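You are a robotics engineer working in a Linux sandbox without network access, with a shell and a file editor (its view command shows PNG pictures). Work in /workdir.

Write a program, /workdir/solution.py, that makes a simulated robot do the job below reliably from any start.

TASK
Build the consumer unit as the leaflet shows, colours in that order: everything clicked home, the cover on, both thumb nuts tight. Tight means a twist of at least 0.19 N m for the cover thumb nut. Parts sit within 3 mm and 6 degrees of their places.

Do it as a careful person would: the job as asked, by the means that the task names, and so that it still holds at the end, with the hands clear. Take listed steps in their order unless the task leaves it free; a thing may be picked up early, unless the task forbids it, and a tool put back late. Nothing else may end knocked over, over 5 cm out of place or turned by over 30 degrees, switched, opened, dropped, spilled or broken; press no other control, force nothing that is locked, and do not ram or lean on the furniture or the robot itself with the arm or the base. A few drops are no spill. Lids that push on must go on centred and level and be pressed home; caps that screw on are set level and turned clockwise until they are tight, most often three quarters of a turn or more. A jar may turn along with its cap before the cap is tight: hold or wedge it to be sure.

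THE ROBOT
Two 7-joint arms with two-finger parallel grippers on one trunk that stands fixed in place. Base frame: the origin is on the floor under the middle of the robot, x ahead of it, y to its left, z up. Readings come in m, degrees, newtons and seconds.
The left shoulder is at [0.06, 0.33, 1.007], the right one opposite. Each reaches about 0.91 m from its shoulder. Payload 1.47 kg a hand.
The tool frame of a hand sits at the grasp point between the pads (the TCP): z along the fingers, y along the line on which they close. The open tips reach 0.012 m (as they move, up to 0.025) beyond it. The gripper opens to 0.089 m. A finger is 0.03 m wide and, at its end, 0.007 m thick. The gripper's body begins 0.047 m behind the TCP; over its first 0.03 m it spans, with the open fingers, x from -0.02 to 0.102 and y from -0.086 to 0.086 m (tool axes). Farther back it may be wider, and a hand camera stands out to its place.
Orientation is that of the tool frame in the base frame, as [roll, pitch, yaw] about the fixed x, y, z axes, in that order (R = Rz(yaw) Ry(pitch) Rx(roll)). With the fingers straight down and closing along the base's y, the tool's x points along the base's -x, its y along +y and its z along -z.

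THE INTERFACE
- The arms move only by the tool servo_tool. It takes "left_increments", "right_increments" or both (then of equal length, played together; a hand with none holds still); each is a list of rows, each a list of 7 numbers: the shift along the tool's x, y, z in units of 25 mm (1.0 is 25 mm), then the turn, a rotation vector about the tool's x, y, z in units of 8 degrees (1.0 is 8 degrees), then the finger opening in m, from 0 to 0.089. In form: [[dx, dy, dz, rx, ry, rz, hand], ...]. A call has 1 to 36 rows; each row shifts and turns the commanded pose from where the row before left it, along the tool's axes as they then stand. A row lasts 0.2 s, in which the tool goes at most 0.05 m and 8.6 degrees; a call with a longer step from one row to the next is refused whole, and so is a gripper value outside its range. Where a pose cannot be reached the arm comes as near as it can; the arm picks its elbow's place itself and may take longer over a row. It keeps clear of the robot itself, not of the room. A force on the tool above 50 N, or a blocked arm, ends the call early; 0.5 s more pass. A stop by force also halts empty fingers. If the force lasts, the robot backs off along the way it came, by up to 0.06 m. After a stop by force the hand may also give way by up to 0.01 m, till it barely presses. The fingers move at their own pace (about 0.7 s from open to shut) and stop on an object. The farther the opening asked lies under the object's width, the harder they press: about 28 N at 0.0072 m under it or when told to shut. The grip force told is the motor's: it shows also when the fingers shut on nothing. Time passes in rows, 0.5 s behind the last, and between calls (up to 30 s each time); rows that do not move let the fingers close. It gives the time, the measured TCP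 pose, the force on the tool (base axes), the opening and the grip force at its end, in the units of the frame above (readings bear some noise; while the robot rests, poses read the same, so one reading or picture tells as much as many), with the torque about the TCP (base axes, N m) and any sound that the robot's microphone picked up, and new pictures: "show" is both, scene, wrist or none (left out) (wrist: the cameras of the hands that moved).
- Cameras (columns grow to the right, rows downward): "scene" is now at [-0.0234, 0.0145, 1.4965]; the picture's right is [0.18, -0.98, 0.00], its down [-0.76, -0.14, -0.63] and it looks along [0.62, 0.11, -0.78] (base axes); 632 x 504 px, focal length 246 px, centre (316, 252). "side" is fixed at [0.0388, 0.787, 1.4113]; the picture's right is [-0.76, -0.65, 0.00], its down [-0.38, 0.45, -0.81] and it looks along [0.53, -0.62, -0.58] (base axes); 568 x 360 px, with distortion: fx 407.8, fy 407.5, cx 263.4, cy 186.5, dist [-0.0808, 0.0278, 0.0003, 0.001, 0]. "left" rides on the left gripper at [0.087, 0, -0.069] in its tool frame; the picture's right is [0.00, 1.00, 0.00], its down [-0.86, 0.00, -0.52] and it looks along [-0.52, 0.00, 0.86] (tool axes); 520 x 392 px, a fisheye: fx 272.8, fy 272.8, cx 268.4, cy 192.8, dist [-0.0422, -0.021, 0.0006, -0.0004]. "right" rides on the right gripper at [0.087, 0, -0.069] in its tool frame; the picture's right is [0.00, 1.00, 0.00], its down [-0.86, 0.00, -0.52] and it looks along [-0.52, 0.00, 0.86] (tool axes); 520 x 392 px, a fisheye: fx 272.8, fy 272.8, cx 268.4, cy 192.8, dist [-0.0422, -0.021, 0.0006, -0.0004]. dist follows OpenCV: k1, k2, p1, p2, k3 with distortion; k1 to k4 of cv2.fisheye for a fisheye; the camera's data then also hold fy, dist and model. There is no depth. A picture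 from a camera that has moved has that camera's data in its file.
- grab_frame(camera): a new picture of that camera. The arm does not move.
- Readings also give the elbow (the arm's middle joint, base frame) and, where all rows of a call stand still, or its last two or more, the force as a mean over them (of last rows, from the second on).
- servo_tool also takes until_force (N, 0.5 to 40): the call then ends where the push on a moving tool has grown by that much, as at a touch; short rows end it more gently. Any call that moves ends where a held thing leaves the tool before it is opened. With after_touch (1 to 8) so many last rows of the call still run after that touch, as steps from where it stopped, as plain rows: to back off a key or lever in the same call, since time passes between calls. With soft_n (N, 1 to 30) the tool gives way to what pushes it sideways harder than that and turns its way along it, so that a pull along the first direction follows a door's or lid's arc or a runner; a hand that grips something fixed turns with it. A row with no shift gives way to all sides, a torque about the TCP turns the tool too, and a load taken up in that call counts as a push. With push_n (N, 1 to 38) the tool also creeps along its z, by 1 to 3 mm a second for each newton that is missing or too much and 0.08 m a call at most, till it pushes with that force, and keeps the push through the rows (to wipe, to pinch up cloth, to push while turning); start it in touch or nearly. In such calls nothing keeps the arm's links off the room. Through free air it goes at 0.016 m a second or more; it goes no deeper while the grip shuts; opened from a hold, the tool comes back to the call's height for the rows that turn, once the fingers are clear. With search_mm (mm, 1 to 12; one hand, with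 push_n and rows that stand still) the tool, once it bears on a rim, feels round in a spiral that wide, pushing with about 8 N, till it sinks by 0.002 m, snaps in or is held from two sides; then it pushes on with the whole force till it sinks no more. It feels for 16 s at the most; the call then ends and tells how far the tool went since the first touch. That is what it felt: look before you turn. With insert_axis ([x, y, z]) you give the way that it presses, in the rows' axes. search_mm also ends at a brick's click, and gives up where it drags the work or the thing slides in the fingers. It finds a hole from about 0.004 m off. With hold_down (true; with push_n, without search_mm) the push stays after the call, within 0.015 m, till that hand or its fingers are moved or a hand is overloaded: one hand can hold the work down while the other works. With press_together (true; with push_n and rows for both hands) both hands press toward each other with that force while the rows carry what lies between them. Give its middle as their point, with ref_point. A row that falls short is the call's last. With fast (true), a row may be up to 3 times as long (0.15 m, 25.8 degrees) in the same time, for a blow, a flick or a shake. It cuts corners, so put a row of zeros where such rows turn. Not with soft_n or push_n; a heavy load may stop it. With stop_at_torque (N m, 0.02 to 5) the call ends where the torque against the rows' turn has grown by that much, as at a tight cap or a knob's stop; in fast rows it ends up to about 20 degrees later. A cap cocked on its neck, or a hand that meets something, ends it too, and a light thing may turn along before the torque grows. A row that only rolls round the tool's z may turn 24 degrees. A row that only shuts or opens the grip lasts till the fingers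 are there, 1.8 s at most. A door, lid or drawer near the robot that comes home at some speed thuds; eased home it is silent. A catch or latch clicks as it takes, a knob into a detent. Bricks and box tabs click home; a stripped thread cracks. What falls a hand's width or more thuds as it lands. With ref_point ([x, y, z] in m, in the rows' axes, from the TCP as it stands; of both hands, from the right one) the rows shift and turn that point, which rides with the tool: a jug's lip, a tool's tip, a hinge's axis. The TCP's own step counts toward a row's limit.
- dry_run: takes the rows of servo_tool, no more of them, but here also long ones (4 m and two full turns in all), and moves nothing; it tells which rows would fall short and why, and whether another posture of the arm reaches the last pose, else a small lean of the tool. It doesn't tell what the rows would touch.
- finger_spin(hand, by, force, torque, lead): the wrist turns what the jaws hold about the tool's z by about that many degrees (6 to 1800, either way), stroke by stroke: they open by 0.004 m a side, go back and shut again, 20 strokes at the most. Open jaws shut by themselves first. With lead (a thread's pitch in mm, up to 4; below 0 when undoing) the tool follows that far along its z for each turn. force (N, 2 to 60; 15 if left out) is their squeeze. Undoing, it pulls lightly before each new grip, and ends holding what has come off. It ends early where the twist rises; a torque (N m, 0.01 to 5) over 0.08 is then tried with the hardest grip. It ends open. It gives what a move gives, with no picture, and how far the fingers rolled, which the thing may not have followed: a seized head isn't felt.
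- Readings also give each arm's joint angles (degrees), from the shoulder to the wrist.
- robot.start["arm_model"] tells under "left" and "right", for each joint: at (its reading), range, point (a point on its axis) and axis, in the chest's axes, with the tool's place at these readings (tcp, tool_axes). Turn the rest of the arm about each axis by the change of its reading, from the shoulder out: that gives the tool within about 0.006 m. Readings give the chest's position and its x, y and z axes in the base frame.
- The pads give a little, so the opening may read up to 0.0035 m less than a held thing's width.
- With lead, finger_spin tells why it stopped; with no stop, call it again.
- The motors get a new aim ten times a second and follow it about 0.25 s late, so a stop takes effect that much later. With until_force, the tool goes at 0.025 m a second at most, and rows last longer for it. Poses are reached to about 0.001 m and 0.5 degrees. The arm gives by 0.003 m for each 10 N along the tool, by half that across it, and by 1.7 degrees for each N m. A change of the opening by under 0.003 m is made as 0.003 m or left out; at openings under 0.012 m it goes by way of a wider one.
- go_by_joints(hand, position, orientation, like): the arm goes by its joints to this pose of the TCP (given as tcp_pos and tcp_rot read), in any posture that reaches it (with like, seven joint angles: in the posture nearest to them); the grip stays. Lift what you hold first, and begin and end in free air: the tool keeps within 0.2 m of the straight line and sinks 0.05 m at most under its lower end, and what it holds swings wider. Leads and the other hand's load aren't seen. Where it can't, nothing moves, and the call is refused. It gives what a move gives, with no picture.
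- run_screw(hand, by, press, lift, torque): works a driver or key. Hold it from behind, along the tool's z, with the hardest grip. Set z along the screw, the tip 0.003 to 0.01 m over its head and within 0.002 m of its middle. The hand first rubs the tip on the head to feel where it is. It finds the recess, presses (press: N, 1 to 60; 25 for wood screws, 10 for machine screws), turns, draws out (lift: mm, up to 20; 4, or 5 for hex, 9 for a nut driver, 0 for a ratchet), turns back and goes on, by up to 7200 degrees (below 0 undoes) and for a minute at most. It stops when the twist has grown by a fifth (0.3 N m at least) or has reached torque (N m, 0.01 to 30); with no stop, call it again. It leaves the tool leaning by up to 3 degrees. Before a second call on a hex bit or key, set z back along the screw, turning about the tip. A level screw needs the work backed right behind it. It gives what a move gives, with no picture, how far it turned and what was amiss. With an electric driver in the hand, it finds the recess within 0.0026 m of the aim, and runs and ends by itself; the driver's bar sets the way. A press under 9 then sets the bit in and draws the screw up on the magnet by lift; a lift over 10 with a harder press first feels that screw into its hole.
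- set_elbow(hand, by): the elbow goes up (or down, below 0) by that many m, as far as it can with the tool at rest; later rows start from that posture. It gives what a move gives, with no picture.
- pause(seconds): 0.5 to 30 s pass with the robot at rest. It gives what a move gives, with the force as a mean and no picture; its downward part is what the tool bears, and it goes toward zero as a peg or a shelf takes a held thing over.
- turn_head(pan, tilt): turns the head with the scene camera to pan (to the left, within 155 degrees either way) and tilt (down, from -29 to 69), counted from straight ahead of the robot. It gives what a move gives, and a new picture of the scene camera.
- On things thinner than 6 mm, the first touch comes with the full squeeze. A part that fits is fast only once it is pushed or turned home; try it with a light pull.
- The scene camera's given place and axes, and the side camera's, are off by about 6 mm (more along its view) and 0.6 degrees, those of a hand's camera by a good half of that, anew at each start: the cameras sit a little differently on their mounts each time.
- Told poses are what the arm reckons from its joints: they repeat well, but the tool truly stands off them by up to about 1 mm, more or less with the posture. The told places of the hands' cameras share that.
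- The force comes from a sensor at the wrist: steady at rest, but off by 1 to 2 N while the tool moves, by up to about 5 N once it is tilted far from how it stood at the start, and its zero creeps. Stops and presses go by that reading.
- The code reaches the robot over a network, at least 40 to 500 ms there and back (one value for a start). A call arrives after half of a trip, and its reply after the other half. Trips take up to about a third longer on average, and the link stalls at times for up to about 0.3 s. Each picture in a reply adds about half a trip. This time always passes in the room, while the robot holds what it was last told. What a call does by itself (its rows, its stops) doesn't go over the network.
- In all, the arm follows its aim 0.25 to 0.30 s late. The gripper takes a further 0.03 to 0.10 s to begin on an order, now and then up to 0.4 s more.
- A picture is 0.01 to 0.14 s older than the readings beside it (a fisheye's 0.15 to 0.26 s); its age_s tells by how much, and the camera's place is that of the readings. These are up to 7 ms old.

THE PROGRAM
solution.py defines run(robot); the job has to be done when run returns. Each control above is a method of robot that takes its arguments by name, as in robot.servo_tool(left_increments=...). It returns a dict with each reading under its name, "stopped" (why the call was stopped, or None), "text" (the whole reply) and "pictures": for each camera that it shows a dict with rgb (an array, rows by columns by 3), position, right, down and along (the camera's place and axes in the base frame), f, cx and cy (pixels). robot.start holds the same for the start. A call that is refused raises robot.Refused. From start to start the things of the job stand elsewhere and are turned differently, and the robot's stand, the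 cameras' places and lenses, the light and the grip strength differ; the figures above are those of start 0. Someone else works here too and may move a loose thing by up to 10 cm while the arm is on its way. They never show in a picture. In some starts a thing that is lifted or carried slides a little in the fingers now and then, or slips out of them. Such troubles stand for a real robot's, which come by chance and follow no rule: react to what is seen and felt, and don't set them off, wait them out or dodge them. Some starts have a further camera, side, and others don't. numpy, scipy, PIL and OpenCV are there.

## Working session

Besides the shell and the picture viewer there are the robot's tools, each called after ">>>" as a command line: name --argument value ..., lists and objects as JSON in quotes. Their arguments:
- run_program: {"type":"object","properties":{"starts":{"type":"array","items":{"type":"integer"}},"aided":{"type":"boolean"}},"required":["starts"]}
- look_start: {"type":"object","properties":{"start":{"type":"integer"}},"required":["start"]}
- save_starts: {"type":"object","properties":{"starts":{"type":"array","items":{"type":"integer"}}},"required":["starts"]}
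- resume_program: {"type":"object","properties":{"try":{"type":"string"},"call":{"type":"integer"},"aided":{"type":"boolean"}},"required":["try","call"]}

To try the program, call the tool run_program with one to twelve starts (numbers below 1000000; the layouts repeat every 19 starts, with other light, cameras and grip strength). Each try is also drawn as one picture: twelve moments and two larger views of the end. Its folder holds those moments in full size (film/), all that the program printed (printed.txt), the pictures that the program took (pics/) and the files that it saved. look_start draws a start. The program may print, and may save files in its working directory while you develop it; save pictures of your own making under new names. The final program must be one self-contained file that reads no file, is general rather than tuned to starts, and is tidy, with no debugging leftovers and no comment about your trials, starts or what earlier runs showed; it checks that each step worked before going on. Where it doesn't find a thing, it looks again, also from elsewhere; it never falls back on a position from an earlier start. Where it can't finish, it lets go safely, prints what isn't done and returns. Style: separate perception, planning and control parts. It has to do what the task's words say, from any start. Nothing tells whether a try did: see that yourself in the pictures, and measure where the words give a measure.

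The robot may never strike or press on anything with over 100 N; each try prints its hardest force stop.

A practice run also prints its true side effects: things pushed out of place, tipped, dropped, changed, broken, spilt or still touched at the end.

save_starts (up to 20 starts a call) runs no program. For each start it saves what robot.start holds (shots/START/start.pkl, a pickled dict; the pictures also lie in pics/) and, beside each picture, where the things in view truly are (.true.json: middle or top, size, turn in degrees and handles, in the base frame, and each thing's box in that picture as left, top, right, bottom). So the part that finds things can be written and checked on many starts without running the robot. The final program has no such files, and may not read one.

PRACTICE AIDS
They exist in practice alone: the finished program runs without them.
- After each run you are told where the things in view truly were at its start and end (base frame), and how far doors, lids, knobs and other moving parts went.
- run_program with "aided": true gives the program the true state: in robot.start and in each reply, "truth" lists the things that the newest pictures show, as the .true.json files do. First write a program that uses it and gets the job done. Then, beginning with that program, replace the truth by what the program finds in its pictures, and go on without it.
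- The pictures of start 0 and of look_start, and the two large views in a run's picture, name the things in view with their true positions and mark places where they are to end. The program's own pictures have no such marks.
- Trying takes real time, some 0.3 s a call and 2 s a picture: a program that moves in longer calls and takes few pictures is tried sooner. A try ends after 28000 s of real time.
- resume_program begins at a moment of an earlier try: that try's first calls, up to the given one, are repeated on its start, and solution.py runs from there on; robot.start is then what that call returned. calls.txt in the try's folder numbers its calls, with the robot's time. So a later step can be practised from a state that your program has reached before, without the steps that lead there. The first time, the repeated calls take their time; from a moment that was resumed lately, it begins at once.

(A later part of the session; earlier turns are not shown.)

```bash
cd /workdir && cat src/d_search.py src/e_scene.py
```

```text
# ======================================================================================================
# Perception: finding things
# ======================================================================================================

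WORK_AREA = np.array([[330.0, -680.0], [1010.0, 720.0]])
SIX_WAYS_UP = np.array([turn(X, 0), turn(X, 180), *(turn(axis, 90) for axis in (X, -X, Y, -Y))])


@lru_cache(maxsize=None)
def template(kind, rest):
    """What a kind looks like from above: layers of (height, colour, points), and points round its foot."""
    shape = Shape([solid.moved(kind.rests[rest]) for solid in (kind.distant or kind.shape).solids])
    spacing, gap = max(1.5, shape.radius / 40), max(4.0, shape.radius / 12)
    low, high = shape.corners.min(0) - 2 * gap, shape.corners.max(0) + 2 * gap
    xs, ys = (np.arange(low[i], high[i], spacing) for i in (0, 1))
    spots, sky = grid(xs, ys), 1e5 * Z
    rays = unit(np.c_[spots, np.zeros(len(spots))] - sky)
    depth, colour, _ = shape.cast(sky, rays)
    covered = np.isfinite(depth)
    height = (sky + rays * np.where(covered, depth, 0)[:, None])[:, 2]
    band = np.round(height / max(5, shape.radius / 10))
    layers = []
    for key in np.unique(np.c_[band, colour][covered], axis=0):
        members = covered & (band == key[0]) & (colour == key[1])
        if members.sum() > 5 and height[members].mean() < 100:
            layers.append((height[members].mean(), int(key[1]), spots[members]))
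    outside = cv2.distanceTransform((~covered).reshape(len(xs), -1).astype(np.uint8), cv2.DIST_L2, 3) * spacing
    return layers, spots[(outside.ravel() > gap) & (outside.ravel() < 2 * gap)]


def best_views(views, point, count):
    """The views that show a point most plainly."""
    def merit(view):
        offset = view.eye - point
        around = point + np.array([[0, 0, 0], [25, 0, 0], [-25, 0, 0], [0, 25, 0], [0, -25, 0]])
        return view.shows(view.pixels(around)).mean() * offset[2] / np.linalg.norm(offset) ** 2.5
    return [view for view in sorted(views, key=merit, reverse=True)[:count] if merit(view) > 0]


class Search:
    """Looks in some views for things that those known so far do not explain."""

    def __init__(self, views, known, level):
        self.views, self.known, self.level = views, [], level
        self.depth, self.explained = {}, {}
        for view in views:
            self.depth[view] = np.full(view.clear[::2, ::2].shape, 1e4, np.float32)
            self.explained[view] = likeness(colour_features(view.rgb), TABLE).astype(np.float32)
        for thing in known:
            self.add(thing)

    def add(self, thing):
        self.known.append(thing)
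        for view in self.views:
            depth = self.depth[view]
            pixels = grid(*map(np.arange, depth.shape))[:, ::-1] * 2 + 0.5
            distance = thing.cast(view.eye, view.rays(pixels))[0].reshape(depth.shape)
            np.minimum(depth, distance, out=depth, casting='unsafe')
            grown = cv2.dilate(np.isfinite(distance).astype(np.uint8), np.ones((3, 3), np.uint8))
            covered = cv2.resize(grown, view.clear.shape[::-1], interpolation=cv2.INTER_NEAREST) > 0
            features = colour_features(view.rgb[covered])
            colours = {solid.colour for solid in thing.kind.shape.solids}
            fits = np.max([likeness(features, colour) for colour in colours], 0)
            self.explained[view][covered] = np.maximum(self.explained[view][covered], fits)

    def looks(self, views, points):
        """For each view: the pixels of some points, and how plainly it shows them (zero if hidden)."""
        for view in views:
            offset, pixels = view.eye - points, view.pixels(points)
            distance = np.linalg.norm(offset, axis=1)
            plain = view.shows(pixels) & (distance < sample(self.depth[view], (pixels - 0.5) / 2) + 4)
            yield view, pixels, plain * (np.maximum(offset[:, 2], 0) / distance) ** 3 * (300 / distance) ** 2

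    def evidence(self, views, points, colour):
        """How much better a colour at each point explains the views than what is known, from -1 to 1."""
        total, weight = np.zeros(len(points)), np.full(len(points), 0.1)
        for view, pixels, plain in self.looks(views, points):
            seen = plain > 0
            gain = likeness(view.features(pixels[seen]), colour, True) - sample(self.explained[view], pixels[seen])
            total[seen] += plain[seen] * gain
            weight += plain
        return total / weight

    def vacancy(self, views, points):
        """How surely some view sees past each point, from 0 to 1; a half where none shows it."""
        best, seen = np.zeros(len(points)), np.zeros(len(points), bool)
        for view, pixels, plain in self.looks(views, points):
            best = np.maximum(best, (plain > 0) * sample(self.explained[view], pixels))
            seen |= plain > 0
        return np.where(seen, best, 0.5)

    def lattice(self, area, step):
        xs, ys = (np.arange(area[0][i], area[1][i], step) for i in (0, 1))
        return grid(xs, ys), (len(xs), len(ys))

    def table_outline(self):
        """The corners of the convex region that has the table's colour."""
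        spots, size = self.lattice(WORK_AREA + [[-60, -150], [0, 150]], 4)
        total, weight = np.zeros(len(spots)), np.full(len(spots), 1e-3)
        for view, pixels, plain in self.looks(self.views, np.c_[spots, np.full(len(spots), self.level)]):
            total += plain * likeness(view.features(pixels), TABLE)
            weight += plain
        brown = (total / weight > 0.6).reshape(size).astype(np.uint8)
        brown = cv2.morphologyEx(brown, cv2.MORPH_OPEN, np.ones((9, 9), np.uint8))
        _, labels, stats, _ = cv2.connectedComponentsWithStats(brown)
        large = (stats[labels, cv2.CC_STAT_AREA] > 1500) & (brown > 0)
        return cv2.convexHull(spots[large.ravel()].astype(np.float32))[:, 0]

    def seeds(self, kind, rest, area, count):
        """Places where a kind's telling colour shows up unexplained at the right height."""
        layers = template(kind, rest)[0]
        height, colour, _ = max(layers, key=lambda layer: (layer[1] not in (WHITE, SCREWS), len(layer[2])))
        spots, size = self.lattice(area, 4)
        points = np.c_[spots, np.full(len(spots), self.level + height)]
        gain = np.maximum(self.evidence(self.views, points, colour), 0).reshape(size)
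        spot = cv2.GaussianBlur(gain, (0, 0), 1.3) - 1.2 * cv2.GaussianBlur(gain, (0, 0), 8)
        peaks = np.flatnonzero((spot == cv2.dilate(spot, np.ones((11, 11)))) & (spot > 0.08))
        peaks = peaks[np.argsort(-spot.flat[peaks])[:count]]
        return [(spot.flat[peak], spots[peak]) for peak in peaks]

    def match(self, kind, rest, area, views):
        """The best pose of a kind in one of its rests with its middle in an area, and the score of that."""
        layers, foot = template(kind, rest)
        step = max(2.0, kind.shape.radius / 25)
        half = int(np.linalg.norm(foot, axis=1).max() / step) + 1
        spots, size = self.lattice(area + np.array([[-half * step], [half * step]]), step)
        shares = np.sqrt([len(points) for _, _, points in layers])
        terms = [(self.evidence(views, np.c_[spots, np.full(len(spots), self.level + height)], colour), points, share)
                 for (height, colour, points), share in zip(layers, shares / shares.sum())]
        terms.append((self.vacancy(views, np.c_[spots, np.full(len(spots), self.level)]) - 1, foot, 0.6))
        best = (-np.inf, None)
        for yaw in np.arange(0, 360 if rest else kind.symmetry or 1, 80 / half):
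            score, turned = 0, turn(Z, yaw)[:2, :2]
            for values, points, share in terms:
                kernel = np.zeros((2 * half + 1,) * 2, np.float32)
                np.add.at(kernel, tuple(np.round(points @ turned.T / step + half).astype(int).T), share / len(points))
                score = score + cv2.matchTemplate(values.reshape(size).astype(np.float32), kernel, cv2.TM_CCORR)
            if score.max() > best[0]:
                place = area[0] + step * np.array(np.unravel_index(score.argmax(), score.shape))
                best = score.max(), shift(*place, self.level) @ turn(Z, yaw) @ kind.rests[rest]
        return best

    def find_large(self, kind, area=WORK_AREA):
        """The likeliest pose of a large thing anywhere in an area, and its score."""
        return self.match(kind, 0, area, self.views)

    def find_small(self, kind, area=WORK_AREA):
        """The likeliest pose of a small part in an area that the edges bear out, and its score."""
        candidates = []
        seeds = [(strength, rest, spot) for rest in range(1 + len(kind.tilts))
                 for strength, spot in self.seeds(kind, rest, area, 5)]
        for strength, rest, spot in sorted(seeds, key=lambda seed: -seed[0]):
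            if candidates and max(c[0] for c in candidates) > 0.6 and strength < 0.6 * max(s[0] for s in seeds):
                break
            views = best_views(self.views, np.append(spot, self.level + 20), 5)
            slack = 0.6 * kind.shape.radius
            candidates.append((*self.match(kind, rest, np.array([spot - slack, spot + slack]), views), views))
        best = (0, None)
        for score, pose, views in sorted(candidates, key=lambda c: -c[0])[:4]:
            if score > max(best[0], 0.1):
                thing = Thing(kind, pose)
                share, count = fit_standing(thing, views[:4], self.known, COARSE[2:] * 2 + FINE)
                if count > 10 and score * share > best[0]:
                    best = score * share, thing.pose
        return best


@lru_cache(maxsize=None)
def surface(kind):
    """Points on the faces of a kind that can be seen, from its middle, with their normals and colours."""
    chance, shape, found = np.random.default_rng(0), kind.shape, []
    for eye in shape.centre + 5 * shape.radius * unit(chance.normal(size=(200, 3))):
        rays = unit(chance.uniform(shape.corners.min(0), shape.corners.max(0), (2, 3)) - eye)
        found += [(eye + depth * ray - shape.centre, normal, colour)
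                  for ray, depth, colour, normal in zip(rays, *shape.cast(eye, rays)) if np.isfinite(depth)]
    return [np.array(column[:220]) for column in zip(*found)]


class FallenSearch:
    """Looks for a part that may lie any way up and on top of anything, by trying and improving many poses.

    The poses that it tries are those of the part's middle.
    """

    def __init__(self, kind, views, known, level):
        self.kind, self.views, self.known, self.level = kind, views, known, level
        self.relief, self.chance = Relief(known), np.random.default_rng(0)
        self.points, self.normals, colours = surface(kind)
        self.colours, self.paints = np.unique(colours, return_inverse=True)
        self.weights = np.where(colours == WHITE, 0.4, 1.0)
        self.outline = kind.shape.edge_samples(kind.shape.radius / 3)[0] - kind.shape.centre
        self.outline = self.outline[::1 + len(self.outline) // 150]
        self.maps = [self.gains(view) for view in views]

    def gains(self, view):
        """For every other pixel: the distance of the known things, and how much better each colour explains it."""
        rows, columns = (np.arange(0.5, size, 2) for size in view.clear.shape)
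        pixels = grid(rows, columns)[:, ::-1]
        depth, colour, normal, _ = (a.reshape(len(rows), len(columns), -1) for a in view.render(self.known, pixels))
        pixels = pixels.reshape(len(rows), -1, 2)
        features, faces = view.features(pixels), (2 * colour + (normal[..., 2:] > 0.8))[..., 0]
        explained = likeness(features, TABLE)
        for face in np.unique(faces):
            near = cv2.dilate((faces == face).astype(np.uint8), np.ones((3, 3), np.uint8))
            explained = np.maximum(explained, near * likeness(features, face // 2, face % 2))
        gains = [[np.maximum(likeness(features, colour, on_top), likeness(features, DULLED.get(colour, colour), on_top))
                  - explained for on_top in (False, True)] for colour in self.colours]
        return depth[..., 0], np.array(gains) * view.shows(pixels)

    def evidence(self, points, normals, paints):
        """The mean gain over the views for bits of surface, each weighed by how squarely it faces the view."""
        total = 0
        for view, (depth, gains) in zip(self.views, self.maps):
            offset, pixels = view.eye - points, view.pixels(points) / 2
            distance = np.sqrt(dot(offset, offset))
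            rows, columns = (pixels[..., 1 - i].clip(0, depth.shape[i] - 1).astype(int) for i in (0, 1))
            facing = np.maximum(dot(normals, offset), 0) / distance * (distance < depth[rows, columns] + 3)
            total = total + facing * gains[paints, (normals[..., 2] > 0.8).astype(int), rows, columns]
        return total / len(self.views)

    def gaps(self, poses):
        """How far each pose hovers over what is known, and how far it is above the table."""
        points = carry(poses, self.outline)
        return self.relief.headroom(points, 2), points[..., 2].min(-1) - self.level

    def scores(self, poses):
        over_things, over_table = self.gaps(poses)
        misfit = np.maximum(np.minimum(over_things, over_table), np.maximum(-over_table, 0))
        normals = self.normals @ poses[..., :3, :3].swapaxes(-1, -2)
        gain = self.evidence(carry(poses, self.points), normals, self.paints) @ self.weights / self.weights.sum()
        return 4 * np.maximum(gain, 0) / (1 + (misfit / (3 + self.kind.shape.radius / 12)) ** 2)

    def shaken(self, poses, distance, angles):
        """Some poses, each shifted and turned by chance; angles are the spreads about the three axes of the room."""
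        moved, size = poses.copy(), poses.shape[:-2]
        turns = Rotation.from_rotvec(self.chance.normal(0, angles, (*size, 3)).reshape(-1, 3), degrees=True)
        moved[..., :3, :3] = turns.as_matrix().reshape(*size, 3, 3) @ poses[..., :3, :3]
        moved[..., :3, 3] += self.chance.normal(0, distance, (*size, 3))
        return moved

    def first_guesses(self, area, last, freedom):
        """Poses that put the part's telling colour where that shows up, and poses near its last one."""
        paint = np.bincount(self.paints, self.weights ** 4).argmax()
        heights = np.arange(4, min(80, 2 * self.kind.shape.radius), 8)
        spots = grid(*(np.arange(area[0][i], area[1][i], 4) for i in (0, 1)), heights)
        spots[:, 2] += np.maximum(self.relief.heights(spots, 2), self.level)
        odds = np.maximum(self.evidence(spots, unit(np.tile(X + 5 * Z, (len(spots), 1))), paint), 1e-3) ** 4
        poses = self.shaken(self.chance.choice(SIX_WAYS_UP, 6000), 0, freedom * [30, 30, 200])
        marks = self.chance.choice(self.points[self.paints == paint], len(poses))
        places = self.chance.choice(spots, len(poses), p=odds / odds.sum())
        poses[:, :3, 3] = places - dot(poses[:, :3, :3], marks[:, None])
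        if freedom.all():
            poses[:2000] = self.shaken(np.tile(last @ shift(*self.kind.shape.centre), (2000, 1, 1)), 15, 6)
        poses[:, 2, 3] -= in_batches(lambda some: np.minimum(*self.gaps(some)), poses, 300)
        return poses

    def improved(self, poses, freedom):
        """The best poses that some guesses lead to, as far as they differ from each other."""
        radius, distinct = self.kind.shape.radius, []
        poses = poses[np.argsort(-in_batches(self.scores, poses, 300))[:80]]
        for reach in np.geomspace(1, 0.15, 16):
            trials = self.shaken(poses[:, None].repeat(12, 1), reach * (2 + radius / 25),
                                 freedom * reach * min(15, 600 / radius))
            trials[:, 0] = poses
            poses = trials[np.arange(len(poses)), self.scores(trials).argmax(1)]
        for pose in poses[np.argsort(-self.scores(poses))]:
            twins = alike(self.kind, pose)
            if all(difference(twins, other, 15).min() > 9 for other in distinct):
                distinct.append(pose)
        return distinct

    def fitted(self, start, freedom):
        """How well the edges and colours bear out a pose once it is fitted, and the part's pose then.

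        A module may show nothing but white on white, so its edges alone will do where nothing else is known to be.
        """
        thing, centred = Thing(self.kind), shift(*self.kind.shape.centre)

        def apply(values):
            thing.pose = shift(*start[:3, 3]) @ nudge(values) @ shift(*-start[:3, 3]) @ start @ invert(centred)

        spread = [5, 5, 5, *(8 * freedom + 1e-3)]
        contours = fit(thing, self.views[:4], self.known, apply, spread, COARSE[1:] * 2 + FINE)
        sharp = np.concatenate([contour.sharp(thing.pose) for contour in contours] + [[False]]).mean()
        by_edges = self.kind in MODULES and self.relief.heights(thing.centre, 2) < thing.centre[2]
        likely = self.scores(thing.pose @ centred) + by_edges * max(sharp - 0.5, 0)
        return support(contours, thing.pose)[0] * sharp * likely, thing.pose

    def find(self, area, last):
        """The likeliest pose of the part in an area, and its score. To lie level is likelier than to lean."""
        found = []
        for freedom, odds in ((Z, 1.0), (np.ones(3), 0.7)):
            for start in self.improved(self.first_guesses(area, last, freedom), freedom)[:6]:
                score, pose = self.fitted(start, freedom)
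                found.append((odds * score, pose))
        score, pose = max(found, key=lambda item: item[0])
        return score, self.settled_grommet(pose) if self.kind is GROMMET and score > 0.1 else pose

    def settled_grommet(self, rough):
        """A grommet's outline is much alike however it lies, so each tilt in which it can rest is tried.

        The odds make up for its edges that do not show, black on black. A dark ring shows round its upturned foot.
        """
        middle, found = GROMMET.shape.centre, []
        for tilt, odds in ((0, 1.0), (55, 1.15), (90, 1.6), (137, 1.8)):
            for yaw in range(0, 360 if tilt else 1, 30):
                score, pose = self.fitted(shift(*carry(rough, middle)[0]) @ turn(Z, yaw) @ turn(Y, tilt), Z)
                found.append((odds * score, pose))
        pose = max(found, key=lambda item: item[0])[1]
        top, ring = carry(pose, middle) + middle, alike(GROMMET, np.eye(4))[:, :3, 0]
        rim, centre = ([np.median(sample(view.rgb, view.pixels(top + radius * ring))) for view in self.views]
                       for radius in (11, 3))
        upturned = pose[2, 2] > 0.95 and np.median(np.divide(rim, centre)) < 0.8
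        return pose @ shift(*middle) @ turn(Y, 180 * upturned) @ shift(*-middle)

# ======================================================================================================
# Perception: what is believed of the whole table
# ======================================================================================================

USUAL_TABLE_HEIGHT = 740.0
SEARCH_ORDER = (*reversed(MODULES), NEUTRAL_BAR, EARTH_BAR, NUT, GROMMET, BLANK)    # what hides others first


def showing(views, thing):
    """The views that show a good part of a large thing."""
    probes = carry(thing.pose, np.array([[x, y, 0] for x in (-60, 60) for y in (0, 60)]))
    return [view for view in views if view.shows(view.pixels(probes)).sum() >= 2]


class Scene:
    """The table, the base, the leaflet and the parts. A thing's pose is None while it is not known."""

    def __init__(self):
        self.level = USUAL_TABLE_HEIGHT
        self.table = None
        self.base, self.leaflet = Thing(BASE), Thing(LEAFLET)
        self.parts = [Thing(kind) for kind, _ in BUILD]
        self.lost = {}      # the things that have to be looked for, each with its last pose

    def known(self, *left_out):
        things = (self.base, self.leaflet, *self.parts)
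        return [thing for thing in things if thing.pose is not None and thing not in left_out]

    def loose(self, kind=None):
        return [part for part in self.parts if not part.fitted and kind in (None, part.kind)]

    def due(self, kind):
        """The parts to be dealt with next: those that have fallen awry or, if none has, the loose ones of a kind."""
        found = [part for part in self.loose() if part.pose is not None]
        return [part for part in found if not part.lies_flat(self.level)] or [p for p in found if p.kind is kind]

    def find_base(self, views):
        """Finds the base roughly, with cameras whose mounts are not yet known."""
        score, pose = Search(views, [], self.level).find_large(BASE)
        self.base.pose = pose if score > 0.15 else None
        return self.base.pose is not None

    def calibrate(self, views):
        """Finds the cameras' mounts, the table's height and the base's pose from many views of the base."""
        base, poses = self.base, []

        def adjust(camera, stages, height_spread):
            mount, start = camera.mount, base.pose

            def apply(values):
                camera.mount = mount @ nudge(values[:6])
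                base.pose = shift(*values[6:9]) @ spun(start, values[9])

            own = showing([view for view in views if view.camera is camera], base)
            contours = fit(base, own, [], apply, [4, 4, 4, 0.5, 0.5, 0.5, 20, 20, height_spread, 5], stages)
            return support(contours, base.pose)[0]

        cameras = list({id(view.camera): view.camera for view in views}.values())
        for camera in cameras:
            adjust(camera, COARSE[:1] * 2 + COARSE * 2 + FINE, 10)
            poses.append(base.pose)
        seen_level = np.mean([pose[2, 3] for pose in poses])
        if abs(seen_level - self.level) > 5:
            self.level = seen_level
        shares = []
        for index, camera in enumerate(cameras):
            base.pose = shift(z=self.level - poses[index][2, 3]) @ poses[index]
            shares.append(adjust(camera, COARSE[1:] + FINE * 2, 1e-4))
            poses[index] = base.pose
        base.pose = pose_from(np.mean(poses, 0)[:3, 3], np.mean(poses, 0)[:3, :3])
        return min(shares) > 0.55

    def find_missing(self, views, area=WORK_AREA):
        """Looks for every thing whose pose is not known."""
        search = Search(views, self.known(), self.level)
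        for thing in (*(part for part in self.parts if part.kind is COVER), self.leaflet):
            if thing.pose is None:
                score, thing.pose = search.find_large(thing.kind, area)
                share, _ = fit_standing(thing, showing(views, thing), search.known, COARSE[:1] + COARSE + FINE)
                if score * share > 0.15:
                    search.add(thing)
                else:
                    thing.pose = None
        for part in (part for kind in SEARCH_ORDER for part in self.parts if part.kind is kind):
            if part.pose is None:
                score, pose = search.find_small(part.kind, area)
                if score > 0.15:
                    part.pose = pose
                    self.settle_way_round(part, views)
                    search.add(part)
        if self.table is None:
            self.table = search.table_outline()

    def find_fallen(self, part, views, area, last):
        """Looks for a part in any pose; keeps what was believed of it if nothing is found. Returns the best guess."""
        score, pose = FallenSearch(part.kind, views, self.known(part), self.level).find(area, last)
        if score > 0.1:
            rests = np.array(part.kind.rests)
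            part.pose = max(alike(part.kind, pose), key=lambda twin: (rests[:, 2, :3] @ twin[2, :3]).max())
            self.settle_way_round(part, views)
            sunk = shift(z=self.level + rests[part.rest, 2, 3] - part.pose[2, 3]) @ part.pose
            if Thing(part.kind, sunk).lies_flat(self.level) and apart(sunk, part.pose)[0] < 2.5:
                part.pose = sunk
        guess = pose if score > 0.015 else last
        return guess if part.pose is None else part.pose

    def settle_way_round(self, part, views):
        """Turns a module end for end if the label on its nose shows that it lies so."""
        if part.kind in MODULES:
            turned = Thing(part.kind, part.pose @ turn(Z, 180))
            as_is, as_turned = agreement(views, (part, turned), self.known(part))
            if as_turned > 2 * as_is + 0.05:
                part.pose = turned.pose

    def lose(self, thing):
        self.lost[thing], thing.pose = thing.pose, None

    def check(self, view, thing):
        """Refits a thing that should be in a view, and notes whatever is no longer where it was."""
        self.settle_way_round(thing, [view])
        share, count = fit_standing(thing, [view], self.known(thing), COARSE[1:] + FINE)
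        if share < 0.55 or count < 12:
            self.lose(thing)
        self.forget_gone([view])

    def confirm(self, views, part):
        """Refits a part in all six ways, and returns whether it lies as it was believed to."""
        start, corners = part.pose, part.kind.shape.corners

        def apply(values):
            part.pose = start @ nudge(values)

        share, _ = support(fit(part, views, self.known(part), apply, [2, 2, 10, 4, 4, 1], COARSE * 2 + FINE), part.pose)
        if share > 0.6 and np.linalg.norm(carry(part.pose, corners) - carry(start, corners), axis=1).max() < 7:
            part.pose = start
        return part.pose is start

    def forget_gone(self, views):
        for view in views:
            for thing in self.gone(view):
                self.lose(thing)

    def track_base(self, view):
        """Refits the base as the arm now reckons it; keeps the old pose if too little of it shows."""
        base, start = self.base, self.base.pose
        others = [thing for thing in self.known(base) if not thing.fitted]
        whole = Thing(Kind('unit', Shape([solid.moved(invert(start) @ thing.pose) for thing in self.known(*others)
                                          for solid in thing.kind.shape.solids])), start)
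        share, count = fit_standing(whole, [view], others, FINE, spread=(0.5, 0.5, 0.05))
        if share > 0.6 and count > 60 and apart(start, whole.pose)[0] < 3:
            for thing in self.known(*others):
                thing.pose = whole.pose @ invert(start) @ thing.pose

    def track_in_hand(self, thing, view, grasp):
        """The tool's pose in a held part's frame: as planned, unless a view plainly shows another."""
        tip, others = shift(z=finger_reach(grasp.width) - 5), self.known(thing)

        def apply(values):
            thing.pose = view.tool @ tip @ nudge(values) @ invert(grasp.tool @ tip)

        apply(np.zeros(6))
        planned = support([Contour(view, thing, others)], thing.pose)[0]
        spread = [3, 0.3, 3, 0.5, 3, 0.5 if thing.kind.symmetry else 1e-3]
        share, count = support(fit(thing, [view], others, apply, spread, COARSE * 2 + FINE), thing.pose)
        return invert(thing.pose) @ view.tool if count >= 25 and share > max(planned + 0.1, 0.65) else grasp.tool

    def gone(self, view):
        """The loose things that a view should show plainly, but does not."""
        missing = []
        for thing in (part for part in self.loose() if part.pose is not None):
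            offset = view.eye - thing.centre
            shown = view.shows(view.pixels(carry(thing.pose, thing.kind.shape.corners))).mean()
            if offset[2] > 0.55 * np.linalg.norm(offset) and shown > 0.6:
                contour = Contour(view, thing, self.known(thing))
                pixels, normals, _ = contour.project(thing.pose)
                seen = contour.by_colour(pixels, normals, 5)[1][contour.contrasting] > 0.2
                if len(seen) > 25 and seen.mean() < 0.3:
                    missing.append(thing)
        return missing
```

```bash
cd /workdir && cat src/g_grasps.py
```

```text
# ======================================================================================================
# Planning: grasps, and the steps that bring a part to its place
# ======================================================================================================

PAD_HALF_WIDTH, PAD_LENGTH = 15.0, 30.0
APPROACH_ANGLES = [quarter + angle for quarter in range(0, 360, 90) for angle in (0, 10, 20, 30, 45, 60, 70, 80)]
STEP_COST, STEEPEST_LEAN, STEEPEST_FINAL_LEAN, NUT_STROKE, DRAG = 3.0, 61.0, 31.0, 90.0, 40.0


@dataclass(eq=False)
class Grasp:
    """One grasp or, with arrays for its fields, many."""
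    tool: np.ndarray    # the tool's pose in the part's frame
    width: float
    final: bool
    cost: float

    def __getitem__(self, index):
        return Grasp(self.tool[index], self.width[index], self.final[index], self.cost[index])


@dataclass(eq=False)
class Step:
    """One hand takes a part, which it regards as lying at one pose, and puts it at another."""
    side: str
    part: Thing
    grasp: Grasp
    source: np.ndarray
    target: np.ndarray
    final: bool
    cost: float     # of this step and those that are to follow
    run_up: float   # how far the fingers come in along their own length


def opening_for(width):
    return min(width + 11, WIDEST_OPENING)


def lean_of(tools):
    return np.degrees(np.arccos(np.clip(-tools[..., 2, 2], -1, 1)))


def covering_grasps(holds):
    """The ways in which the pads can cover enough of some holds, the best first."""
    batches = []
    for hold, angle in itertools.product(holds, APPROACH_ANGLES):
        low, high, across = np.array(hold.low, float), np.array(hold.high, float), np.eye(3)[hold.axis]
        middle, width = (low + high) / 2, float(across @ (high - low))
        along = turn(across, angle)[:3, :3] @ np.roll(across, 1)
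        aside = np.cross(across, along)
        face = grid(*([0] if i == hold.axis else np.arange(low[i] + 0.5, high[i]) - middle[i] for i in range(3)))
        deep, wide = face @ along, face @ aside
        spots = grid(np.linspace(deep.max(), deep.min(), 13), np.linspace(-1, 1, 15) * (wide.max() + 9))
        depth, offset = spots.T[..., None]
        covered = (np.abs(wide - offset) < PAD_HALF_WIDTH - 1.5) & (deep < depth - 1) & (deep > depth - PAD_LENGTH)
        area = np.maximum(covered.sum(1), 1)
        cost = hold.cost + 80 / area + 0.04 * np.linalg.norm(covered @ face, axis=1) / area + 0.01 * np.abs(spots[:, 1])
        for sign in (1, -1):
            tools = np.tile(pose_from([0, 0, 0], np.c_[sign * aside, sign * across, along]), (len(spots), 1, 1))
            tools[:, :3, 3] = middle + offset * aside + (depth - finger_reach(width)) * along
            batches.append([field[area > 20] for field in (tools, np.full(len(spots), width),
                                                           np.full(len(spots), hold.final), cost)])
    grasps = Grasp(*map(np.concatenate, zip(*batches)))
    return grasps[np.argsort(grasps.cost)]


def handling_costs(kind, grasps, pose, level, run_up=0.0):
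    """For each grasp of a lone part at a pose: the cost of taking it by that grasp, and of setting it down.

    The hand comes straight down, to the grasp itself or to where its run-up along the fingers begins.
    """
    tools, own = pose @ grasps.tool, Relief([Thing(kind, pose)])
    tips = tools[:, 2, 3] + tools[:, 2, 2] * finger_reach(grasps.width) - PAD_HALF_WIDTH * np.abs(tools[:, 2, 0])
    gap, starts = tips - (grasps.width / 2 + 12) * np.abs(tools[:, 2, 1]) - level, tools @ shift(z=-run_up)
    clear = (lean_of(tools) < STEEPEST_LEAN) & (gap > -3.5)
    for width in np.unique(grasps.width[clear]):
        some = np.flatnonzero(clear & (grasps.width == width))
        clear[some] = own.headroom_at(starts[some], hand_points(width + 5)[0], 1.0) > 0.8
        some, body = some[clear[some]], hand_points(opening_for(width))[1]
        lowest = in_batches(lambda batch: carry(batch, body)[..., 2].min(1), tools[some], 100)
        clear[some] = (own.headroom_at(starts[some], body, 2.5) > 3) & (lowest > level + 10)
    cost = np.where(clear, 0.5 * (lean_of(tools) / 30) ** 2, np.inf)
    return np.where(gap > 1.2, cost, np.inf), cost + 0.25 * np.maximum(1.2 - gap, 0)


@lru_cache(maxsize=None)
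def grasps_of(kind, rests, awry):
    """A kind's grasps for some rests, with their handling costs in each. Of much alike grasps only the best is kept."""
    grasps = covering_grasps(kind.holds + kind.spare_holds * awry)
    costs = np.array([handling_costs(kind, grasps, shift(600, 0, 100) @ kind.rests[rest], 100) for rest in rests])
    suits = np.isfinite(costs).reshape(-1, len(grasps.cost)).T
    patches = grasps.tool[:, :3, 3] // np.where(grasps.final[:, None], [4, 4, 1.5], 4 if awry else 10)
    traits = np.c_[suits, patches, grasps.width, grasps.tool[:, :3, :3].reshape(-1, 9).round(2) + 0.0]
    kept = np.unique(traits, axis=0, return_index=True)[1]
    kept = kept[suits[kept, ::2].any(1)]
    return grasps[kept], costs[..., kept].astype(np.float32)


def cheapest_chain(take, put, nodes, ends):
    """The cheapest steps from node 0 to one of the end nodes, as (row taken at, column, row put at), and their cost.

    take and put hold the costs of each grasp (column) at each pose (row); poses that look alike share a node.
    """
    remaining = np.full(nodes.max() + 1, np.inf, np.float32)
    remaining[ends] = 0
    onward = (put + remaining[nodes, None]).min(0)
    for _ in range(4):
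        np.minimum.at(remaining, nodes, (take + onward).min(1) + STEP_COST)
        onward = (put + remaining[nodes, None]).min(0)
    chain, node = [], 0
    while 0 < remaining[node] < np.inf:
        rows = np.flatnonzero(nodes == node)
        row, column = divmod((take[rows] + onward).argmin(), len(onward))
        target = (put[:, column] + remaining[nodes]).argmin()
        chain.append((rows[row], column, target))
        node = nodes[target]
    return chain, remaining[0]


class Planner:
    """Plans for one part: straight to its place, or by way of free spots where it is turned or changes hands.

    Its tables, take and put, have a row for each pose of the part and a column for each hand and grasp.
    """
    run_up = 0.0

    def __init__(self, scene, part, banned=(), ignored=()):
        self.scene, self.part, self.kind, self.banned = scene, part, part.kind, banned
        self.relief = Relief(scene.known(part, *ignored), scene.table)
        self.rests, self.poses = self.useful_rests(), alike(self.kind, part.pose)
        self.grasps, self.resting = grasps_of(self.kind, self.rests, self.run_up > 0)
        self.take = np.vstack([self.taking(pose) for pose in self.poses])
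        self.put, self.nodes = self.take + np.inf, np.zeros(len(self.poses), int)

    def useful_rests(self):
        upside_down = self.part.pose[2, 2] < -0.5
        return tuple(sorted({0, self.part.rest, int(upside_down)}))

    def taking(self, pose):
        """The row of the costs of taking the part where it lies."""
        handling = handling_costs(self.kind, self.grasps, pose, self.scene.level, self.run_up)[0]
        return self.table(pose[None], handling + self.grasps.cost)

    def reaching(self, poses, usable):
        """The table of the costs of the arms' postures, for the usable grasps."""
        table = np.full((len(poses), len(SHOULDERS), len(usable)), np.inf, np.float32)
        tools = poses[:, None] @ self.grasps.tool[usable]
        for index, side in enumerate(SHOULDERS):
            posture = Posture(side, tools)
            wrist = posture.wrist_points()
            over_table = wrist[..., 2].min(-1) - self.scene.level
            room = np.minimum(self.relief.headroom(wrist, ARM_RADIUS + 10), over_table - 10)
            table[:, index, usable] = np.where(room > ARM_RADIUS, posture.cost(), np.inf)
        return table.reshape(len(poses), 2 * len(usable))

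    def crowding(self, pose, row, back=0.0):
        """The cost of what stands near the gripper, drawn back so far, for each column still possible in a row."""
        tools, possible = pose @ self.grasps.tool, np.isfinite(row).reshape(2, -1).any(0)
        cost = np.zeros(len(tools), np.float32)
        for width in np.unique(self.grasps.width[possible]):
            some = np.flatnonzero(possible & (self.grasps.width == width))
            cost[some] = hand_cost(self.relief, tools[some] @ shift(z=-back), (width, opening_for(width)))
        for tool in self.banned:
            cost[difference(tools, tool, 40) < 12] = np.inf
        return np.tile(cost, 2)

    def table(self, poses, costs):
        table = self.reaching(poses, np.isfinite(costs)) + np.tile(costs, 2).astype(np.float32)
        return table + np.array([self.crowding(pose, row) for pose, row in zip(poses, table)])

    def goal_table(self, goals):
        lean = lean_of(goals[0] @ self.grasps.tool)
        final = self.grasps.final & (lean < STEEPEST_FINAL_LEAN)
        table = self.table(goals, np.where(final, self.resting[0, 0] + lean / 5, np.inf))
        swing = round(NUT_STROKE / 2 / YAWS[1]) if self.kind is NUT else 0
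        return np.max([np.roll(table, step, 0) for step in range(-swing, swing + 1)], 0)

    def free_spots(self, rest):
        """Poses in one rest on free parts of the table, with a cost for how cramped and near the edge each is."""
        scene, step = self.scene, 5
        xs, ys = np.arange(WORK_AREA[0, 0], 800, step), np.arange(*WORK_AREA[:, 1], step)
        spots = grid(xs, ys)
        on_table = np.zeros((len(xs), len(ys)), np.uint8)
        cv2.fillConvexPoly(on_table, ((scene.table - WORK_AREA[0]) / step)[:, ::-1].astype(np.int32), 1)
        free = on_table * (self.relief.heights(spots, 4.5) == 0).reshape(on_table.shape)
        room, inland = (cv2.distanceTransform(np.pad(mask, ((1, 0), (1, 1))), cv2.DIST_L2, 5)[1:, 1:-1] * step
                        for mask in (free, on_table))
        blocks = (spots // 90) @ [1, 100]
        roomiest = [np.where(blocks == block, room.ravel(), 0).argmax() for block in np.unique(blocks)]
        places = np.array([shift(*spots[index], scene.level) for index in roomiest])
        poses = (places[:, None] @ alike(GROMMET, np.eye(4)) @ self.kind.rests[rest]).reshape(-1, 4, 4)
        outline = carry(poses, self.kind.shape.edge_samples(10)[0])[..., :2]
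        gaps, brink = (sample(image, ((outline - WORK_AREA[0]) / step)[..., ::-1]).min(1) for image in (room, inland))
        return poses[gaps > 18], (25 / np.maximum(gaps, 18) + np.maximum(120 - brink, 0) / 50)[gaps > 18]

    def add_free_spots(self, goal):
        """Adds rows for free spots on the table, as yet without the cost of what stands near them."""
        for rest, (taking, putting) in zip(self.rests, self.resting):
            spots, cramp = self.free_spots(rest)
            reaching = in_batches(lambda some: self.reaching(some, np.isfinite(putting)), spots, 20)
            detour = sum(np.linalg.norm((spots - end)[:, :2, 3], axis=1) for end in (self.part.pose, goal))
            looks = spots[..., 0 if self.kind.symmetry else 2:].round(2) + 0.0
            self.add_rows(spots, reaching + np.tile(np.float32(taking + self.grasps.cost), 2),
                          reaching + np.tile(putting, 2) + np.float32(cramp + detour / 500)[:, None],
                          np.unique(looks, axis=0, return_inverse=True)[1].ravel())

    def add_rows(self, poses, take, put, nodes):
        self.poses, self.nodes = np.vstack([self.poses, poses]), np.append(self.nodes, self.nodes.max() + 1 + nodes)
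        self.take, self.put = np.vstack([self.take, take], dtype='f'), np.vstack([self.put, put], dtype='f')

    def step(self, source, column, target, cost):
        side, grasp = divmod(column, len(self.grasps.cost))
        return Step(list(SHOULDERS)[side], self.part, self.grasps[grasp], self.poses[source], self.poses[target],
                    False, cost, self.run_up)

    def workable_chain(self, ends, exact):
        """The cheapest chain of steps that stands a closer look; exact holds the rows that have had one."""
        while True:
            chain, cost = cheapest_chain(self.take, self.put, self.nodes, ends)
            doubtful = {row for link in chain for row in link[::2]} - exact
            for row in doubtful:
                crowding = self.crowding(self.poses[row], self.put[row])
                self.take[row], self.put[row] = self.take[row] + crowding, self.put[row] + crowding
            exact |= doubtful
            steps, workable = [self.step(*link, cost) for link in chain], not doubtful
            for (source, column, target), step in zip(chain, steps) if workable else ():
                for table, row in ((self.take, source), (self.put, target)):
                    if not can_descend(step.side, self.poses[row] @ step.grasp.tool):
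                        table[row, column], workable = np.inf, False
            if workable:
                return steps

    def next_step(self, goal, aside=False):
        """The first step towards a goal pose, or just out of the way; None if there is no way."""
        if not np.isfinite(self.take).any():
            return None
        if not aside:
            goals = alike(self.kind, goal)
            put = self.goal_table(goals)
            self.add_rows(goals, put + np.inf, put, np.zeros(len(goals), int))
        exact = set(range(len(self.poses)))
        steps = [] if aside else self.workable_chain([1], exact)
        if not steps or steps[0].cost > 2 * STEP_COST + 1:
            self.add_free_spots(goal)
            far = (np.linalg.norm((self.poses - goal)[:, :2, 3], axis=1) > 180) & (self.nodes > 0)
            steps = self.workable_chain(self.nodes[far] if aside else [1], exact)
        if steps:
            steps[0].final = not aside and len(steps) == 1
            return steps[0]
        return None


class Rescue(Planner):
    """Plans how a part that lies awry or hemmed in is set flat on the table, by any grasp that the fingers get to."""
    run_up = 45.0

    def useful_rests(self):
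        return tuple(range(len(self.kind.rests)))

    def taking(self, pose):
        row = super().taking(pose)
        for share in (1, 2 / 3, 1 / 3):
            row = row + self.crowding(pose, row, share * self.run_up) / 3
        return row

    def next_step(self, goal, aside=True):
        """The step out into the open, by one of the best grasps. It leaves the part upright if that costs little."""
        take = self.take.reshape(len(self.poses), len(SHOULDERS), -1)
        best = np.argsort(take.min((0, 1)))[:150]
        self.grasps, self.resting = self.grasps[best], self.resting[..., best]
        self.resting[1:] += 1
        self.take = take[..., best].reshape(len(self.poses), -1)
        self.put = self.take + np.inf
        return super().next_step(self.scene.base.pose, aside=True)


def choose_step(scene, kind, goal, banned):
    """The best step for the parts that are due. If none of them can be got at, a neighbour is cleared away."""
    def cheapest(steps):
        return min(filter(None, steps), key=lambda step: step.cost, default=None)

    def planner(part, ignored=()):
        return (Planner if part.lies_flat(scene.level) else Rescue)(scene, part, banned, ignored)

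    parts = scene.due(kind)
    step = cheapest(planner(part).next_step(goal) for part in parts)
    for part in parts if step is None else ():
        others = [other for other in scene.loose() if other.pose is not None and other is not part]
        others.sort(key=lambda other: np.linalg.norm(other.centre - part.centre) - other.kind.shape.radius)
        for ignored in (*([other] for other in others[:4]), others[:2], others[:3], others[:5]):
            if planner(part, ignored).next_step(goal):
                step = cheapest(planner(other).next_step(part.pose, aside=True) for other in ignored)
                if step:
                    return step
    return step or cheapest(Rescue(scene, part, banned).next_step(goal) for part in parts)


def plan_drag(scene, part, choice):
    """How a part that no grasp can get at is drawn towards the open: the hand, its pose on the part and the shift.

    The choice picks one of the three best directions. Returns None if the fingers cannot be set on the part.
    """
    relief, own, radius = Relief(scene.known(part), scene.table), Relief([part]), part.kind.shape.radius
    pulls = DRAG * np.array([(scene.base.pose @ turn(Z, angle))[:3, 0] for angle in range(0, 360, 45)])
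    way = carry(part.pose, skin(part.kind.shape.solids, 4)) + np.linspace(0.2 * pulls, pulls, 5)[:, :, None]
    blocked = np.mean(way[..., 2] < relief.heights(way, 1.0) - 3, axis=(0, 2))
    ends = part.centre + pulls
    cramped = np.mean([np.maximum(relief.heights(ends, round(radius) + gap) - ends[:, 2], 0) for gap in (0, 20, 40)], 0)
    brink = np.array([cv2.pointPolygonTest(scene.table, tuple(end[:2]), True) for end in ends])
    pull = pulls[np.argsort(1000 * blocked + cramped + 10 * np.maximum(radius + 40 - brink, 0))[choice % 3]]
    tools = np.array([shift(*part.centre) @ turn(Z, yaw) @ turn(Y, 180 + lean) @ shift(offset, 0, -finger_reach(0))
                      for yaw in YAWS for lean in range(-30, 31, 10) for offset in (-9, 0, 9)])
    tools[:, 2, 3] -= own.headroom_at(tools, hand_points(0)[0], 1.0)
    cost = sum(hand_cost(relief, raised(shift(*share * pull) @ tools, -2), (0,)) for share in (0, 0.3, 0.6, 1))
    costs = [Posture(side, tools).cost() + Posture(side, shift(*pull) @ tools).cost() + cost + lean_of(tools) / 10
             for side in SHOULDERS]
    side, best = divmod(np.argmin(costs), len(tools))
    return (list(SHOULDERS)[side], tools[best], pull) if np.isfinite(np.min(costs)) else None


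def plan_tries(fitting, base, seat):
    """The moves from a seat to the poses from which it is tried: above it, then in rings, but not into a neighbour."""
    offsets = np.array([np.zeros(3), *(radius * turn(Z, angle)[:3, 0] for radius in fitting.rings
                                       for angle in (-90, -30, 90, 210, 30, 150, 0, 180)[:8 if radius > 1.9 else 6])])
    offsets[:, 0] = offsets[:, 0].clip(-0.6 if fitting.sidestep else -np.inf, None)
    moves = (offsets + [0, fitting.bias, fitting.entry]) @ base[:3, :3].T
    return np.array([spun(shift(*move) @ seat, twist) @ invert(seat) for move in moves for twist in fitting.twists])


def plan_press(part, base, busy_side):
    """The hand, and the pose of its fingers, with which a part that stands in its seat is best pressed."""
    fitting = part.kind.fitting
    top = pose_from(carry(part.pose, fitting.top * Z)[0], base[:3, :3])
    tools = [top @ turn(Z, yaw) @ turn(Y, 180 + lean) @ shift(z=-finger_reach(fitting.straddle))
             for yaw in ((0, 180) if fitting.straddle else (90, 270)) for lean in range(-30, 31, 10)]
    return min(itertools.product(SHOULDERS, tools),
               key=lambda press: Posture(*press).cost() + lean_of(press[1]) / 5 + (press[0] != busy_side))
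```

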